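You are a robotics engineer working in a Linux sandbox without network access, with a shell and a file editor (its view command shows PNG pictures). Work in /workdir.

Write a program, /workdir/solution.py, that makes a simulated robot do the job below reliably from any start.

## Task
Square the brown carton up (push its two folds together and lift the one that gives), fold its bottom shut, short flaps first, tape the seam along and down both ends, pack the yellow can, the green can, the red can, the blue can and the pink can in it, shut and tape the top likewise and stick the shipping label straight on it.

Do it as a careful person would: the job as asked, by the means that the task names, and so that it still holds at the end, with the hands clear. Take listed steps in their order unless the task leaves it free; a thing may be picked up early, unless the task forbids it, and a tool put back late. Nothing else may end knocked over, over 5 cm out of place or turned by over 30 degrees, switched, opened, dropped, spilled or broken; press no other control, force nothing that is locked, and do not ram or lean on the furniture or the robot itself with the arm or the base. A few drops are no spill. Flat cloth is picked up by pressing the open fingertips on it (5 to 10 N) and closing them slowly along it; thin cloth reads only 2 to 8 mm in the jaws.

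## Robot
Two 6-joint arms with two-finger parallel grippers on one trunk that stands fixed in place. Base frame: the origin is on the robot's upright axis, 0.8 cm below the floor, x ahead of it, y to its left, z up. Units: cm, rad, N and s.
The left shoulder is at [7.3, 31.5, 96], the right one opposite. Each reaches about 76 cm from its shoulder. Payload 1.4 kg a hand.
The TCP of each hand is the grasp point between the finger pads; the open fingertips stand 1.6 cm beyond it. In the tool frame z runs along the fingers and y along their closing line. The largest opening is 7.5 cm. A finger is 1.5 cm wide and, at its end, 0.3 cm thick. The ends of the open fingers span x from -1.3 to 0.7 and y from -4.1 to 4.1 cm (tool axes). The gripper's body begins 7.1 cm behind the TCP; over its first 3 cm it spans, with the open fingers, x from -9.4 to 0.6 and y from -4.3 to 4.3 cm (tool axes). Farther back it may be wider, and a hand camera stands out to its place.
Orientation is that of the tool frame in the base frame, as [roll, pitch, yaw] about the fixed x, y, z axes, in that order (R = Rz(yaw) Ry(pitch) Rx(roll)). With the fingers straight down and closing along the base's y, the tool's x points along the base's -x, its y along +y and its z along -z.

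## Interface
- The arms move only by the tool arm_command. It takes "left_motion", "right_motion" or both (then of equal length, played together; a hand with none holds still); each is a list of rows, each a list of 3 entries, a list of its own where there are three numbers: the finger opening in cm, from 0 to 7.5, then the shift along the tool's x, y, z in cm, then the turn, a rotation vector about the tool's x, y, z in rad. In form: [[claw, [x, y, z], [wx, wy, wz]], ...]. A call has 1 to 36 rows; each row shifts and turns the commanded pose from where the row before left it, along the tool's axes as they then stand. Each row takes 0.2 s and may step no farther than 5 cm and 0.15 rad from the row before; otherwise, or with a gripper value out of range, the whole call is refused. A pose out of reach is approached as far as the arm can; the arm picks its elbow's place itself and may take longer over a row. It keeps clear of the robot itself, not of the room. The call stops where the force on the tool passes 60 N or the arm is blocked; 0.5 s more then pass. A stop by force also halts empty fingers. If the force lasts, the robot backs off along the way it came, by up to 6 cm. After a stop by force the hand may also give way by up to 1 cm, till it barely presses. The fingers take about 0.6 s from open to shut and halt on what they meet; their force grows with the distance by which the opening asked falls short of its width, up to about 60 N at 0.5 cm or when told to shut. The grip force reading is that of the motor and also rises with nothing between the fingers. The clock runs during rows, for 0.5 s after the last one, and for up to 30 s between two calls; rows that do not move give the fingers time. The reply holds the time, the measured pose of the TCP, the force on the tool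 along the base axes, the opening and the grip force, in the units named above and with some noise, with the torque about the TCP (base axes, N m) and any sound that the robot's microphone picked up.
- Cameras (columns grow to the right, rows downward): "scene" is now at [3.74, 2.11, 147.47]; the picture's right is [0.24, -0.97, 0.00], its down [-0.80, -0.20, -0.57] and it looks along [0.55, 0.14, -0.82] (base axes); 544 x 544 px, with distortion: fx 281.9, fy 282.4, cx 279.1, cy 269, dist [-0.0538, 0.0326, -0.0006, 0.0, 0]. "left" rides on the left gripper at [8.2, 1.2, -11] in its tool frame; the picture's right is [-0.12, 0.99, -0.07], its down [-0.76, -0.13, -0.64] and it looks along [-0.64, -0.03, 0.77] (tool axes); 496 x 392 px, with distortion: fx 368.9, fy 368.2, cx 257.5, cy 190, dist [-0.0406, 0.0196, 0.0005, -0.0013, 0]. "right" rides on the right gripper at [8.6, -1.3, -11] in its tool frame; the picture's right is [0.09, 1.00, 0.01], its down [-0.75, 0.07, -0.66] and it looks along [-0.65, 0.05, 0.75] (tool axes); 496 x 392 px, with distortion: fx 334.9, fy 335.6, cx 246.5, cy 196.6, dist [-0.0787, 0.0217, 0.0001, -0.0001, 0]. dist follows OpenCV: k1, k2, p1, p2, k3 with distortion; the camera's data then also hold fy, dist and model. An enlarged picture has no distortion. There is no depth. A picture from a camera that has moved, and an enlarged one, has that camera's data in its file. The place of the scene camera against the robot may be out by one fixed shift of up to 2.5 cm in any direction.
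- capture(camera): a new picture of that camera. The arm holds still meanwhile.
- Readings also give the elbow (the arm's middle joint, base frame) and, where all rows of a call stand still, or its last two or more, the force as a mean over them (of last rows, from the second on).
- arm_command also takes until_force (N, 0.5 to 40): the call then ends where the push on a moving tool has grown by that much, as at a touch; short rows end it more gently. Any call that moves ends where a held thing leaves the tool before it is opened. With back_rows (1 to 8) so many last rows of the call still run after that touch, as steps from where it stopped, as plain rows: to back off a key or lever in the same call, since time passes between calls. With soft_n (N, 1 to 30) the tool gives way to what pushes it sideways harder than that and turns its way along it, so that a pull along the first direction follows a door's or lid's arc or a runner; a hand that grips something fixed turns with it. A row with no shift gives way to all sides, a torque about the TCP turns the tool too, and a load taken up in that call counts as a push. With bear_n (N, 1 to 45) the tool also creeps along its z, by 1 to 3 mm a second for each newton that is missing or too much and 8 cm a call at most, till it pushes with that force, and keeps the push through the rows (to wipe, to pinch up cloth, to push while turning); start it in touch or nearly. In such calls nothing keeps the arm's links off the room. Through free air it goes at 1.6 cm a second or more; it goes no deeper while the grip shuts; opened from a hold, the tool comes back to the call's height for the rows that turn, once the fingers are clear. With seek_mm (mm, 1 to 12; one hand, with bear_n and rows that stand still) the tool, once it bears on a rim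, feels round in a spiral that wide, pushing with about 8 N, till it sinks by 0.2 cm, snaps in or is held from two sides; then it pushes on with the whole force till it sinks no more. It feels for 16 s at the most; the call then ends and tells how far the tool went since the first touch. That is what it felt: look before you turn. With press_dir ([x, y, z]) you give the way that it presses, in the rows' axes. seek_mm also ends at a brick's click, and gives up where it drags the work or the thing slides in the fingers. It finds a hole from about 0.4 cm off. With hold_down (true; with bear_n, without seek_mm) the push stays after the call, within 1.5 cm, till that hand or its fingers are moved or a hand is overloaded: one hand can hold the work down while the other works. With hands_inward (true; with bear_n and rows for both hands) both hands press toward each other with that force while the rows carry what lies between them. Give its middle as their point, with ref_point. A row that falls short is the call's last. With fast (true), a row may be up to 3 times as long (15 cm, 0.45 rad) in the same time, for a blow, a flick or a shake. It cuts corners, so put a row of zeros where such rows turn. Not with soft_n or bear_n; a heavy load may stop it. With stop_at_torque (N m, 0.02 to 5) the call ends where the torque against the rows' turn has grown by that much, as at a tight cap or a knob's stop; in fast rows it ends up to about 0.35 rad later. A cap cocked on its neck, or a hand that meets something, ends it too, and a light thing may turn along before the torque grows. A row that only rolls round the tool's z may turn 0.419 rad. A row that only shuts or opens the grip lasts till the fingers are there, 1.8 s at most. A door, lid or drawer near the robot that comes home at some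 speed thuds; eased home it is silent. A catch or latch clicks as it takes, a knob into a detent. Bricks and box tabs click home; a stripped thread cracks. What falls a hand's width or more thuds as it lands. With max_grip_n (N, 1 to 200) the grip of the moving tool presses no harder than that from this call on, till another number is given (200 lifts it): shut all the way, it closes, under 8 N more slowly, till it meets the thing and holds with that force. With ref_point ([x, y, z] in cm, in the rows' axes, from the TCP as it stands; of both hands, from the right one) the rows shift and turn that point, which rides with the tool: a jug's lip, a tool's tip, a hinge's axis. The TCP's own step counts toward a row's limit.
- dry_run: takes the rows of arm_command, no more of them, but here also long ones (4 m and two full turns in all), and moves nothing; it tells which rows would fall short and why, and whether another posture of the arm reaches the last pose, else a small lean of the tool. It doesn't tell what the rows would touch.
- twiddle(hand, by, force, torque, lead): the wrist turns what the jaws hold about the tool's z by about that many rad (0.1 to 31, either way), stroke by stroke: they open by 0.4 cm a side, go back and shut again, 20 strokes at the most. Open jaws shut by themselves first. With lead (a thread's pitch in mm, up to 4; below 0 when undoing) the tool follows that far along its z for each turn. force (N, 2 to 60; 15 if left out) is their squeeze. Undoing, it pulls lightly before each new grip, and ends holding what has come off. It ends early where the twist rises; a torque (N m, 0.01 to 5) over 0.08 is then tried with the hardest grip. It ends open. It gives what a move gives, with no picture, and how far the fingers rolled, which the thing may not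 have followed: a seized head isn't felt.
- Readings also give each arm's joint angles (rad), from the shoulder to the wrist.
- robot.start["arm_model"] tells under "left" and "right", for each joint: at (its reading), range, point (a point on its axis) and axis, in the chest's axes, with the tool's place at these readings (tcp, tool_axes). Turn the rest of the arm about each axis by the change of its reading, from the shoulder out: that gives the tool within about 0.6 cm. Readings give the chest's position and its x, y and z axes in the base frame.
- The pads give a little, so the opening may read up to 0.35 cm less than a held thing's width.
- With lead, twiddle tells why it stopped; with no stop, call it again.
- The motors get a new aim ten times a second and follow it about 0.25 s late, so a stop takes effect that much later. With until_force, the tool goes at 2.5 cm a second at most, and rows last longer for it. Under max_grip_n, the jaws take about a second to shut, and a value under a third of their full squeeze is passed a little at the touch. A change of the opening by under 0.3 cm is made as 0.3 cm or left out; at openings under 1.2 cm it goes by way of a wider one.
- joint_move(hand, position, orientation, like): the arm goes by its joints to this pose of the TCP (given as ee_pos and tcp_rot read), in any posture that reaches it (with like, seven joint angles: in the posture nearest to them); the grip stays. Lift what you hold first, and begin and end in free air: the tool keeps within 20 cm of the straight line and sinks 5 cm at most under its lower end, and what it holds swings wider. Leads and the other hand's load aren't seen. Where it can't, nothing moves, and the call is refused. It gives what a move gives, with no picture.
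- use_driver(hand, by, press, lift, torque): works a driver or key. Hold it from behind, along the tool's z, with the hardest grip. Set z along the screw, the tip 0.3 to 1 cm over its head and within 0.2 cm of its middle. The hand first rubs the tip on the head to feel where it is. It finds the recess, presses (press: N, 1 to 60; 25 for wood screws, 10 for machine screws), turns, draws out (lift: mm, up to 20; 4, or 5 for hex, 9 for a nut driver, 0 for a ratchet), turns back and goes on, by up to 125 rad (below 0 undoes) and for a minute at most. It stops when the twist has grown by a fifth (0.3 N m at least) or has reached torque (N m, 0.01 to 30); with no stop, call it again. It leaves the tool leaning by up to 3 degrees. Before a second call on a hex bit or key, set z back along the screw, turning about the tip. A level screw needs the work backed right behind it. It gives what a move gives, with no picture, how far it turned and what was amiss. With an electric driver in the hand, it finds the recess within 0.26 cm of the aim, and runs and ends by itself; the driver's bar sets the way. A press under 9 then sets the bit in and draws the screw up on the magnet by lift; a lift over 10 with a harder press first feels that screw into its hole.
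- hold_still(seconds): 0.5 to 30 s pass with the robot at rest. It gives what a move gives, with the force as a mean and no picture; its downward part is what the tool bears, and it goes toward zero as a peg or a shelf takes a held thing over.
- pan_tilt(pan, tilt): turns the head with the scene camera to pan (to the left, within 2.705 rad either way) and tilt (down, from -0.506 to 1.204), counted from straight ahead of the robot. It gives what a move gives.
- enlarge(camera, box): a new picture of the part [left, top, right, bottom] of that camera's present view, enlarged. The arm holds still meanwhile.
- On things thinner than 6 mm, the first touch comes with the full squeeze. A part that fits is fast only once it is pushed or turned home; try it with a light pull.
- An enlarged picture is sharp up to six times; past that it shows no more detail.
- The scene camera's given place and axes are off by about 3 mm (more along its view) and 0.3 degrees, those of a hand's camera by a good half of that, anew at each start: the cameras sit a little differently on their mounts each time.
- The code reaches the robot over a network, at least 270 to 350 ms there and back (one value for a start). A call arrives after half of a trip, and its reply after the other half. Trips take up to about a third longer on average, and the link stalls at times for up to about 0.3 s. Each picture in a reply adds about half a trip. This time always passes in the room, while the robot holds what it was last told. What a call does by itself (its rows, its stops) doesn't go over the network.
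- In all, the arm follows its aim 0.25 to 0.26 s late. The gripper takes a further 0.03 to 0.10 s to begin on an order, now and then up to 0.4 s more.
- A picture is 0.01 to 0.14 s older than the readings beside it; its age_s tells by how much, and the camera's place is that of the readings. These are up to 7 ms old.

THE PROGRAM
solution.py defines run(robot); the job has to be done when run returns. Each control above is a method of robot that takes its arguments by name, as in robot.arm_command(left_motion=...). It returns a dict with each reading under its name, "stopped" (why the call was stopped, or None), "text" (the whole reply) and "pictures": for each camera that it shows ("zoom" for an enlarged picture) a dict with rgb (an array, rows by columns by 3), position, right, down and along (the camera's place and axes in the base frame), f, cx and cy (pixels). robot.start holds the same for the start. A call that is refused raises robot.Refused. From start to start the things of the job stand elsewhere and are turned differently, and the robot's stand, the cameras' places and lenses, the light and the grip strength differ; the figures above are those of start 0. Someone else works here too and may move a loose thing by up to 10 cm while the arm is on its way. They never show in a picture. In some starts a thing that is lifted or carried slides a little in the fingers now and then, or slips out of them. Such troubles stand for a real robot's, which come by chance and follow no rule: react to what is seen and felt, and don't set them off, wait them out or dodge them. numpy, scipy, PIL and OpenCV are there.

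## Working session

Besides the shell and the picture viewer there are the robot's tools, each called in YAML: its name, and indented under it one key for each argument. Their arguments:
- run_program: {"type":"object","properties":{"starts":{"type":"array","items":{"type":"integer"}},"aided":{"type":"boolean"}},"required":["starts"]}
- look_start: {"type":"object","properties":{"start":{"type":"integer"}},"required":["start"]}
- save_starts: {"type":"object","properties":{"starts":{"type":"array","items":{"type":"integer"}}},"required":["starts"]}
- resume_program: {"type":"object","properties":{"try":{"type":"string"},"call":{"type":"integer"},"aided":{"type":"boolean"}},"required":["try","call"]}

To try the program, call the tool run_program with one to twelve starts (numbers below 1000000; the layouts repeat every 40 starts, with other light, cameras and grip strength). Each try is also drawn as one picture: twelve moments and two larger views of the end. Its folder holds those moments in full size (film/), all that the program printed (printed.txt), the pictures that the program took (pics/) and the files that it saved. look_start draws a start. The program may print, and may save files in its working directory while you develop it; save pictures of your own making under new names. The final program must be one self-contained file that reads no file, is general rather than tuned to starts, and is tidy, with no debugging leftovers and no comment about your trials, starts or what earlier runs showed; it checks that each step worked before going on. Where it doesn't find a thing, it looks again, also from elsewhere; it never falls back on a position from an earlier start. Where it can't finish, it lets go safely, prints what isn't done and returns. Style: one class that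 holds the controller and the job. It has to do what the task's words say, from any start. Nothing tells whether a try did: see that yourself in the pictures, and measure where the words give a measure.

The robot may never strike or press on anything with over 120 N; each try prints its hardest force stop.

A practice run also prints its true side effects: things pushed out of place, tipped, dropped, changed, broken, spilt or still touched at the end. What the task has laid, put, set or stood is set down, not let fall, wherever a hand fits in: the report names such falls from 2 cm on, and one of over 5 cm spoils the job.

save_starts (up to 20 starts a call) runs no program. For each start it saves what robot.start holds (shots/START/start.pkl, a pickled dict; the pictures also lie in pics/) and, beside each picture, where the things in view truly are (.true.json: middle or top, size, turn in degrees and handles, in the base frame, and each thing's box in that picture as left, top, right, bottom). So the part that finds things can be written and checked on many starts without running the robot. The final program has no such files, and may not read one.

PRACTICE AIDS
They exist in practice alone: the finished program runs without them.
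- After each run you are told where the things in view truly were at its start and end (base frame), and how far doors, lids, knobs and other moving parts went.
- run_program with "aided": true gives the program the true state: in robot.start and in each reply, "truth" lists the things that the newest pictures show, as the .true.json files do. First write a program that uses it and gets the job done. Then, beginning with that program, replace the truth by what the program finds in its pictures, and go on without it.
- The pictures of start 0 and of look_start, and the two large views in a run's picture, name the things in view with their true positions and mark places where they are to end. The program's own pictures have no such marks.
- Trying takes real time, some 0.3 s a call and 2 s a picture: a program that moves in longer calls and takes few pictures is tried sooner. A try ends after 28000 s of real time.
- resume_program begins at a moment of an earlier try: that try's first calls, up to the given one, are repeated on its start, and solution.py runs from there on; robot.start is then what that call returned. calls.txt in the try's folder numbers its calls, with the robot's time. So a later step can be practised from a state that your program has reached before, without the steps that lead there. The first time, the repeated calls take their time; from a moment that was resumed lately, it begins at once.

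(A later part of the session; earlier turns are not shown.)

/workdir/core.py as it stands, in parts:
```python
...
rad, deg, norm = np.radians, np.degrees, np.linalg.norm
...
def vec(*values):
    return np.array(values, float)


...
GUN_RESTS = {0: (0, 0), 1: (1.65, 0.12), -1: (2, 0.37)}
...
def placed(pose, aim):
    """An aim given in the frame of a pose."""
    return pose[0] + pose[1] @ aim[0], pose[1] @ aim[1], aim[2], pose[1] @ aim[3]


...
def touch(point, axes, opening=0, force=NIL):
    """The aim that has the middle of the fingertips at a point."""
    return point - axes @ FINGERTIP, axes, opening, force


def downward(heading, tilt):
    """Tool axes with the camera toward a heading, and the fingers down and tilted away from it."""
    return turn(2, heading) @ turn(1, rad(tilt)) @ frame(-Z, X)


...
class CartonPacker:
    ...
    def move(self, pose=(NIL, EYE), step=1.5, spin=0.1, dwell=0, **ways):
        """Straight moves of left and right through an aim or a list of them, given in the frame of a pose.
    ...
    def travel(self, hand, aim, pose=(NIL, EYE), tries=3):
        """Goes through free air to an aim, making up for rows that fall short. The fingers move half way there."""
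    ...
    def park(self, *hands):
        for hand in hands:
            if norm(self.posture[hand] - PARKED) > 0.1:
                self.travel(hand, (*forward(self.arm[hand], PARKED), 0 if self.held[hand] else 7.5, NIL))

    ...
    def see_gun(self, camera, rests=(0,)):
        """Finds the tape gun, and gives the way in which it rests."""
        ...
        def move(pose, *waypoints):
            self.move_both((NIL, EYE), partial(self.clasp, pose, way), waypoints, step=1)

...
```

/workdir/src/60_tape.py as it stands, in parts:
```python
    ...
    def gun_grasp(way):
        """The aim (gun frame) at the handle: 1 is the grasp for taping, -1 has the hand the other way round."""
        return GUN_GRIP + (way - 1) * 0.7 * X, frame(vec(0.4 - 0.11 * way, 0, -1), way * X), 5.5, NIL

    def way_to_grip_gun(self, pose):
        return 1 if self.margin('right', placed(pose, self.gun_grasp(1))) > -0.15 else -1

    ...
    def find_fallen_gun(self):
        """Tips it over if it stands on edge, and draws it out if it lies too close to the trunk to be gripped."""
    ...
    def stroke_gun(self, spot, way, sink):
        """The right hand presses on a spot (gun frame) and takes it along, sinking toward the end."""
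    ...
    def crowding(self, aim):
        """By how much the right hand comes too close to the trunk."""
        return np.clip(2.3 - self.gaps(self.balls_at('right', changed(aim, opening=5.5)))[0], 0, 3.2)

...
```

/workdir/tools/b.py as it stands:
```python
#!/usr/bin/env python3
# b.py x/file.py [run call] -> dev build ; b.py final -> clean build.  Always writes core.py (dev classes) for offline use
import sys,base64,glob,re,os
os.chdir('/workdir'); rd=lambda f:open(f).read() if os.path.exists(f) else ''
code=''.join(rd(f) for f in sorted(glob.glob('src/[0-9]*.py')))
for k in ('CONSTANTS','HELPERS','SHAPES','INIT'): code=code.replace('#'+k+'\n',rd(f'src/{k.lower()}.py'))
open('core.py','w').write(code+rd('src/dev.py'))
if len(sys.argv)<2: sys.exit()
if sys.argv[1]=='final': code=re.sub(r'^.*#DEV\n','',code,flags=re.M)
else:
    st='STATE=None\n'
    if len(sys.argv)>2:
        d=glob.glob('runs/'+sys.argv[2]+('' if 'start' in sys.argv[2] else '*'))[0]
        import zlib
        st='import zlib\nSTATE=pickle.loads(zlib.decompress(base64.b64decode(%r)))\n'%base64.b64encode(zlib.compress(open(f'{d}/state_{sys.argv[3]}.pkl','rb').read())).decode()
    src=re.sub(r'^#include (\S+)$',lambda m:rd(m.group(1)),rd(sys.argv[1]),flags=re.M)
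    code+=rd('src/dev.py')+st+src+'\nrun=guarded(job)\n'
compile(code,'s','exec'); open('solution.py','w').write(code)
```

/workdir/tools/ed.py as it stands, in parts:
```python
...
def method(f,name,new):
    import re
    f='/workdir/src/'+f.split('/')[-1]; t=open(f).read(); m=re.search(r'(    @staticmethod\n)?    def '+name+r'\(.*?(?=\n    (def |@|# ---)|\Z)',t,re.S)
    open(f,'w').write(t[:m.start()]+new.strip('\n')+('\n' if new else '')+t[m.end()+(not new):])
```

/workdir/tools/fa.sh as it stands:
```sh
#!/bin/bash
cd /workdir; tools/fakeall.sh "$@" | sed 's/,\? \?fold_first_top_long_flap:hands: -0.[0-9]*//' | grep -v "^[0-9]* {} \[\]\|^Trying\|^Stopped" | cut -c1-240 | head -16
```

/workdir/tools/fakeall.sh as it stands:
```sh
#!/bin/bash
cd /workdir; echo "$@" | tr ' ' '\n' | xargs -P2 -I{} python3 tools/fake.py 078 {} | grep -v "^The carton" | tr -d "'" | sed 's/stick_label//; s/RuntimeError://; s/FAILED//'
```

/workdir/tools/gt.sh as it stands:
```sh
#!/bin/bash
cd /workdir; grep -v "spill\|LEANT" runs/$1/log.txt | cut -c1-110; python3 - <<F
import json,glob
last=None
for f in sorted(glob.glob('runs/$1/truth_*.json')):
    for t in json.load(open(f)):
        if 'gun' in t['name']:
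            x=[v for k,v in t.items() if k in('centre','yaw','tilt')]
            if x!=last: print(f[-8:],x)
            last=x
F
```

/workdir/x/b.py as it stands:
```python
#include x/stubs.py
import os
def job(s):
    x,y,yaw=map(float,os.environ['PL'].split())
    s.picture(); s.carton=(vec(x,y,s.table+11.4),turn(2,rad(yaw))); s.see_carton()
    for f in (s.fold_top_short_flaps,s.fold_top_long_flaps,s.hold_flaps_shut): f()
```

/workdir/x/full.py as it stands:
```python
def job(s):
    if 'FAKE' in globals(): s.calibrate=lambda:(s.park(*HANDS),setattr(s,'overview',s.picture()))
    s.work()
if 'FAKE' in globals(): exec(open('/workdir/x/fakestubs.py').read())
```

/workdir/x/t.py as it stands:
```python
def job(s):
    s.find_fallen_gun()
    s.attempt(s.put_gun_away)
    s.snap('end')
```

```bash
cd /workdir && tools/gt.sh 139_start401 | head -50; grep -n "CHECKPOINT\|TROUBLE" runs/107_start259/log.txt | tail -12 | cut -c1-120
```

```text
[292] SEARCH tape gun
[294] see tape gun [ 28.7 -34.7  77.4 -71.    1. ] 0.88 off [ 0.5 -0.  -1.5 -0.1]
[297] SEARCH tape gun
[299] see tape gun [ 36.2 -34.   77.5 -53.    1. ] 0.92 off [ 0.7 -0.4 -1.4 -0.6]
[302] SEARCH tape gun
[304] see tape gun [ 42.3 -30.2  77.5 -34.    1. ] 0.83 off [ 0.6 -0.1 -1.4 -0.9]
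[307] SEARCH tape gun
[309] see tape gun [ 40.9 -30.8  77.5 -41.    0. ] 0.92 off [0.5 0.2 0.2 0.2]
[309] CHECKPOINT put_gun_away  t 645.6
[311] see tape gun [ 41.  -31.1  77.5 -41.    0. ] 0.98 off [ 0.6 -0.1  0.2  0.2]
[321] see tape gun [ 34.9 -34.9  77.3 -69.    0. ] 0.97 off [ 0.5 -0.3 -0.   0. ]
[322] end TRUE frbo=90 frto=1 lebo=93 leto=-1 lewa=87 ribo=94 ([39.0, -7.7, 87.5], -12.0, 90) [40.6, -0.2, 92.
[322] CHECKPOINT end t 673.6
293.json [[28.2, -34.7, 78.9], -71.0, 90]
298.json [[35.5, -33.6, 78.9], -52.0, 90]
303.json [[41.7, -30.1, 78.9], -33.0, 90]
308.json [[40.4, -31.0, 77.3], -41.0, 0]
321.json [[34.4, -34.6, 77.3], -69.0, 0]
170:[369] CHECKPOINT pack_can pink t 765.3
178:[384] CHECKPOINT shut_top  t 795.0
185:[403] CHECKPOINT splayed t 847.3
199:[423] CHECKPOINT shorts t 891.8
207:[434] CHECKPOINT long t 917.5
218:[453] CHECKPOINT tape  t 968.9
221:[458] TROUBLE the tape gun slipped out of the hand
231:[472] CHECKPOINT tape  t 1002.4
235:[478] TROUBLE a move failed: out of reach
243:[490] CHECKPOINT tape  t 1033.9
245:[492] TROUBLE a move failed: out of reach
248:[500] CHECKPOINT end t 1060.3
```

```bash
cd /workdir && python3 - <<'E'
import sys,re; sys.path.insert(0,'tools'); from ed import *
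method('src/60_tape.py','find_fallen_gun','''    def find_fallen_gun(self):
        """Tips it over if it stands on edge, and draws it out if it lies too close to the trunk to be gripped."""
        for _ in range(5):
            rest = self.see_gun(None, GUN_RESTS)
            grasp = placed(self.gun, self.gun_grasp(self.way_to_grip_gun(self.gun)))
            if rest:
                self.stroke_gun(vec(3.4, rest, 7.7), grasp[1], rest * self.gun[1][:, 1])
            elif self.crowding(grasp) > 1.9:
                self.stroke_gun(vec(0.5, 0, 2.4), downward(rad(-110), 0), X)
            else:
                return
        raise RuntimeError('the tape gun lies out of reach')
''')
method('src/60_tape.py','stroke_gun','''    def stroke_gun(self, spot, axes, way):
        """The right hand presses on a spot (gun frame) and takes it along."""
        spot = self.gun[0] + self.gun[1] @ spot
        above, *stroke = (touch(spot + far * way + up * Z, axes, 0, -force * Z)
                          for far, up, force in ((0, 6, 0), (0, 0, 0), (0, 0, 9), (6, 0, 9), (9, -0.8, 5), (7, 6, 0)))
        self.travel('right', above)
        self.move(step=0.8, right=stroke)
        self.park('right')
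''')
E
python3 tools/b.py x/t.py 134_start401 292
```

```text
(no output)
```

resume_program:
  try: "134_start401"
  call: 292
  aided: true

```text
start 401: the program ran to its end; ended at 655 s after 25 calls; force stops 0; side effects: none; picture: runs/140_start401/film.png
truly, at the start (base frame, cm): brown carton middle [36.1, 5.3, 74.5], turned -75.0 degrees; yellow can middle [44.6, 42.0, 78.8], turned 10.0 degrees; brown carton inside top [31.3, 4.0, 82.2], turned -75.0 degrees; green can middle [54.4, 36.8, 78.8], turned 45.0 degrees; red can middle [36.0, 34.3, 78.8], turned -176.0 degrees; blue can middle [57.5, 14.4, 78.8], turned 140.0 degrees; pink can middle [21.4, 27.6, 78.8], turned -117.0 degrees; shipping label middle [55.8, -27.5, 81.9], turned -105.0 degrees; brown carton front bottom flap middle [27.0, 2.9, 74.5], turned to 0.0 degrees (shut 90.0, open 0.0); brown carton left bottom flap middle [26.6, 5.9, 75.2], turned to 0.0 degrees (shut 90.0, open 0.0); brown carton back bottom flap middle [30.9, -11.6, 75.5], turned to 0.0 degrees (shut 90.0, open 0.0); brown carton left wall middle [35.3, 8.2, 75.2], turned to 2.0 degrees (shut 90.0, open 0.0); brown carton back wall middle [39.9, -9.2, 75.5], turned to 178.0 degrees (shut 90.0, open 0.0); brown carton left top flap middle [44.0, 10.5, 75.2], turned to 0.0 degrees (shut 90.0, open 0.0); brown carton front top flap middle [45.1, 7.7, 74.5], turned to 0.0 degrees (shut 90.0, open 0.0); brown carton back top flap middle [49.0, -6.8, 75.5], turned to 0.0 degrees (shut 90.0, open 0.0)
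truly, at the end (base frame, cm): brown carton middle [39.0, -7.7, 87.5], turned -12.0 degrees; yellow can middle [44.6, 42.0, 78.8], turned 10.0 degrees; brown carton inside top [40.6, -0.2, 92.5], turned -12.0 degrees; green can middle [49.4, 52.1, 78.8], turned 65.0 degrees; red can middle [29.5, 39.7, 78.8], turned 164.0 degrees; blue can middle [39.5, 51.7, 78.8], turned 114.0 degrees; pink can middle [21.4, 27.6, 78.8], turned -117.0 degrees; shipping label middle [55.8, -27.5, 81.9], turned -105.0 degrees; red tape gun middle [34.4, -34.2, 77.3], turned -69.0 degrees; brown carton front top flap middle [39.0, -7.7, 78.1], turned to 1.0 degrees (shut 90.0, open 0.0); brown carton front bottom flap middle [39.8, -4.0, 93.1], turned to 90.4 degrees (shut 90.0, open 0.0); label feeder middle [58.3, -28.1, 78.1], turned -105.0 degrees; brown carton left bottom flap middle [34.1, 1.0, 92.5], turned to 93.2 degrees (shut 90.0, open 0.0); brown carton left wall middle [30.5, 2.0, 87.5], turned to 87.4 degrees (shut 90.0, open 0.0); brown carton left top flap middle [30.4, 2.0, 78.5], turned to -1.2 degrees (shut 90.0, open 0.0); brown carton back bottom flap middle [42.0, 3.4, 93.1], turned to 90.4 degrees (shut 90.0, open 0.0)
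truly, parts that move: brown carton front bottom flap turns from 90 (shut) to 0 (open) degrees: 0 at the start, 0 to 90.4 on the way, 90.4 at the end; brown carton left bottom flap turns from 90 (shut) to 0 (open) degrees: 0 at the start, 0 to 93.2 on the way, 93.2 at the end; brown carton back bottom flap turns from 90 (shut) to 0 (open) degrees: 0 at the start, 0 to 90.4 on the way, 90.4 at the end; brown carton left wall turns from 90 (shut) to 0 (open) degrees: 2 at the start, 2 to 87.4 on the way, 87.4 at the end; brown carton back wall turns from 90 (shut) to 0 (open) degrees: 178 at the start, 92.6 to 178 on the way, 92.6 at the end; brown carton left top flap turns from 90 (shut) to 0 (open) degrees: 0 at the start, -1.2 to 0 on the way, -1.2 at the end; brown carton front top flap turns from 90 (shut) to 0 (open) degrees: 0 at the start, 0 to 1 on the way, 1 at the end; brown carton back top flap turns from 90 (shut) to 0 (open) degrees: 0 at the start, 0 to 0 on the way, 0 at the end
```

```bash
cd /workdir && tools/gt.sh 140_start401 | head -50; python3 tools/b.py x/t.py 107_start259 472
```

```text
[292] SEARCH tape gun
[294] see tape gun [ 28.7 -34.7  77.4 -71.    1. ] 0.88 off [ 0.5 -0.  -1.5 -0.1]
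[297] SEARCH tape gun
[299] see tape gun [ 25.3 -34.3  77.4 -66.    0. ] 0.88 off [ 0.5  0.1  0.1 -0.3]
[302] SEARCH tape gun
[304] see tape gun [ 32.5 -34.6  77.4 -68.    0. ] 0.88 off [0.5 0.1 0.1 0.4]
[304] CHECKPOINT put_gun_away  t 626.4
[306] see tape gun [ 32.5 -35.   77.4 -67.    0. ] 0.98 off [ 0.5 -0.3  0.1  0.6]
[316] see tape gun [ 34.9 -34.3  77.3 -69.    0. ] 0.98 off [ 0.5 -0.1 -0.   0.2]
[317] end TRUE babo=90 frbo=90 frto=1 lebo=93 leto=-1 lewa=87 ([39.0, -7.7, 87.5], -12.0, 90) [40.6, -0.2, 92.
[317] CHECKPOINT end t 653.7
293.json [[28.2, -34.7, 78.9], -71.0, 90]
298.json [[24.8, -34.4, 77.3], -66.0, 0]
303.json [[32.0, -34.7, 77.3], -68.0, 0]
316.json [[34.4, -34.2, 77.3], -69.0, 0]
```

resume_program:
  try: "107_start259"
  call: 472
  aided: true

```text
start 259: the program ran to its end; ended at 1063 s after 22 calls; force stops 0; side effects: none; picture: runs/141_start259/film.png
truly, at the start (base frame, cm): brown carton middle [45.9, 1.6, 74.5], turned -95.0 degrees; yellow can middle [52.4, 33.9, 78.7], turned 72.0 degrees; brown carton inside top [41.0, 2.0, 82.1], turned -95.0 degrees; green can middle [39.0, 21.6, 78.7], turned -72.0 degrees; red can middle [26.9, 20.3, 78.7], turned 88.0 degrees; blue can middle [26.4, 32.4, 78.7], turned 17.0 degrees; pink can middle [41.0, 28.8, 78.7], turned -141.0 degrees; shipping label middle [45.3, -37.5, 81.8], turned -120.0 degrees; red tape gun middle [24.7, -37.5, 77.2], turned -88.0 degrees; label feeder middle [47.6, -38.8, 78.0], turned -120.0 degrees; brown carton left bottom flap middle [37.3, 5.4, 75.1], turned to 0.0 degrees (shut 90.0, open 0.0); brown carton front bottom flap middle [36.6, 2.5, 74.5], turned to 0.0 degrees (shut 90.0, open 0.0); brown carton left wall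 middle [46.2, 4.6, 75.1], turned to 2.0 degrees (shut 90.0, open 0.0); brown carton right bottom flap middle [35.3, -15.5, 74.7], turned to -0.0 degrees (shut 90.0, open 0.0); brown carton back bottom flap middle [35.2, -12.5, 75.4], turned to 0.0 degrees (shut 90.0, open 0.0); brown carton right wall middle [44.2, -16.4, 74.7], turned to 2.0 degrees (shut 90.0, open 0.0)
truly, at the end (base frame, cm): brown carton middle [40.4, -7.6, 80.0], turned 168.0 degrees; yellow can middle [46.9, -4.7, 79.4], turned -56.0 degrees; brown carton inside top [42.0, -0.1, 75.1], turned 168.0 degrees; green can middle [40.2, -3.8, 79.0], turned -2.0 degrees; red can middle [33.3, -2.4, 79.4], turned -35.0 degrees; blue can middle [46.0, 2.8, 79.4], turned -94.0 degrees; pink can middle [38.1, 4.4, 79.4], turned -13.0 degrees; shipping label middle [45.3, -37.5, 81.8], turned -120.0 degrees; red tape gun middle [28.7, -35.6, 77.2], turned -90.0 degrees; label feeder middle [47.6, -38.8, 78.0], turned -120.0 degrees; brown carton front top flap middle [41.1, -4.7, 87.9], turned to 52.7 degrees (shut 90.0, open 0.0); brown carton front bottom flap middle [41.2, -3.9, 74.5], turned to 90.0 degrees (shut 90.0, open 0.0); brown carton right top flap middle [35.0, 1.5, 85.3], turned to 88.7 degrees (shut 90.0, open 0.0); brown carton right wall middle [31.3, 2.2, 80.0], turned to 87.4 degrees (shut 90.0, open 0.0); brown carton left top flap middle [48.4, -1.7, 85.3], turned to 88.8 degrees (shut 90.0, open 0.0); brown carton left bottom flap middle [48.4, -1.7, 74.8], turned to 89.7 degrees (shut 90.0, open 0.0)
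truly, parts that move: brown carton left bottom flap turns from 90 (shut) to 0 (open) degrees: 0 at the start, -0.3 to 162.2 on the way, 89.7 at the end; brown carton front bottom flap turns from 90 (shut) to 0 (open) degrees: 0 at the start, -14.5 to 90.5 on the way, 90 at the end; brown carton left wall turns from 90 (shut) to 0 (open) degrees: 2 at the start, 2 to 135 on the way, 87.4 at the end; brown carton right bottom flap turns from 90 (shut) to 0 (open) degrees: -0 at the start, -7 to 160.7 on the way, 89.7 at the end; brown carton back bottom flap turns from 90 (shut) to 0 (open) degrees: 0 at the start, -12 to 90.5 on the way, 90 at the end; brown carton right wall turns from 90 (shut) to 0 (open) degrees: 2 at the start, 2 to 135 on the way, 87.4 at the end; brown carton back wall turns from 90 (shut) to 0 (open) degrees: 178 at the start, 45 to 178 on the way, 92.6 at the end; brown carton back top flap turns from 90 (shut) to 0 (open) degrees: 0 at the start, -12.5 to 90.3 on the way, 48.3 at the end
```

```bash
cd /workdir && tools/gt.sh 141_start259 | head -50
```

```text
[472] SEARCH tape gun
[474] see tape gun [ 22.5 -35.4  77.3 -85.    0. ] 0.83 off [ 0.3 -0.3  0.1 -0.7]
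[475] see tape gun [ 81.8 -10.6  77.4 168.    1. ] 0.0 off [ 59.6  24.5   0.2 -18. ]
[478] SEARCH tape gun
[480] see tape gun [ 29.  -35.8  77.3 -91.    0. ] 0.86 off [ 0.2 -0.2  0.1 -0.7]
[481] see tape gun [ 74.6 -12.   77.3 125.    0. ] 0.0 off [45.8 23.6  0.1 35.3]
[481] CHECKPOINT put_gun_away  t 1031.8
[483] see tape gun [ 29.  -35.7  77.3 -90.    0. ] 0.99 off [ 0.2 -0.1  0.1 -0.1]
[493] see tape gun [ 28.8 -35.7  77.3 -90.    0. ] 0.97 off [ 0.1 -0.1  0.1  0.3]
[494] end TRUE frbo=90 frto=53 lebo=90 leto=89 rito=89 ([40.4, -7.6, 80.0], 168.0, 90) [42.0, -0.1, 75.1]
[494] CHECKPOINT end t 1062.0
473.json [[22.2, -35.1, 77.2], -84.0, 0]
479.json [[28.8, -35.6, 77.2], -90.0, 0]
493.json [[28.7, -35.6, 77.2], -90.0, 0]
```

```bash
cd /workdir
python3 tools/b.py x/full.py; tools/fa.sh $(seq 0 39)
```

```text
2 {slide_flat_carton:lean: -22.0, slide_flat_carton:hands: -2.36, slide_flat_carton:body: -0.01, grip_gun:body: -5.39, put_gun_down:body: -4.9, take_label:body: -1.38} [] press_label  t 1036.95
7 {fold_top_short_flaps:hands: -0.21} [] press_label  t 908.45
16 {open_carton:gun handle: -0.42} [] press_label  t 926.55
27 {fold_top_short_flaps:hands: -0.01} [] press_label  t 924.9
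33 {open_carton:pink: -0.12} [] press_label  t 903.8
37 {fold_top_short_flaps:hands: -0.24} [] press_label  t 926.15
```

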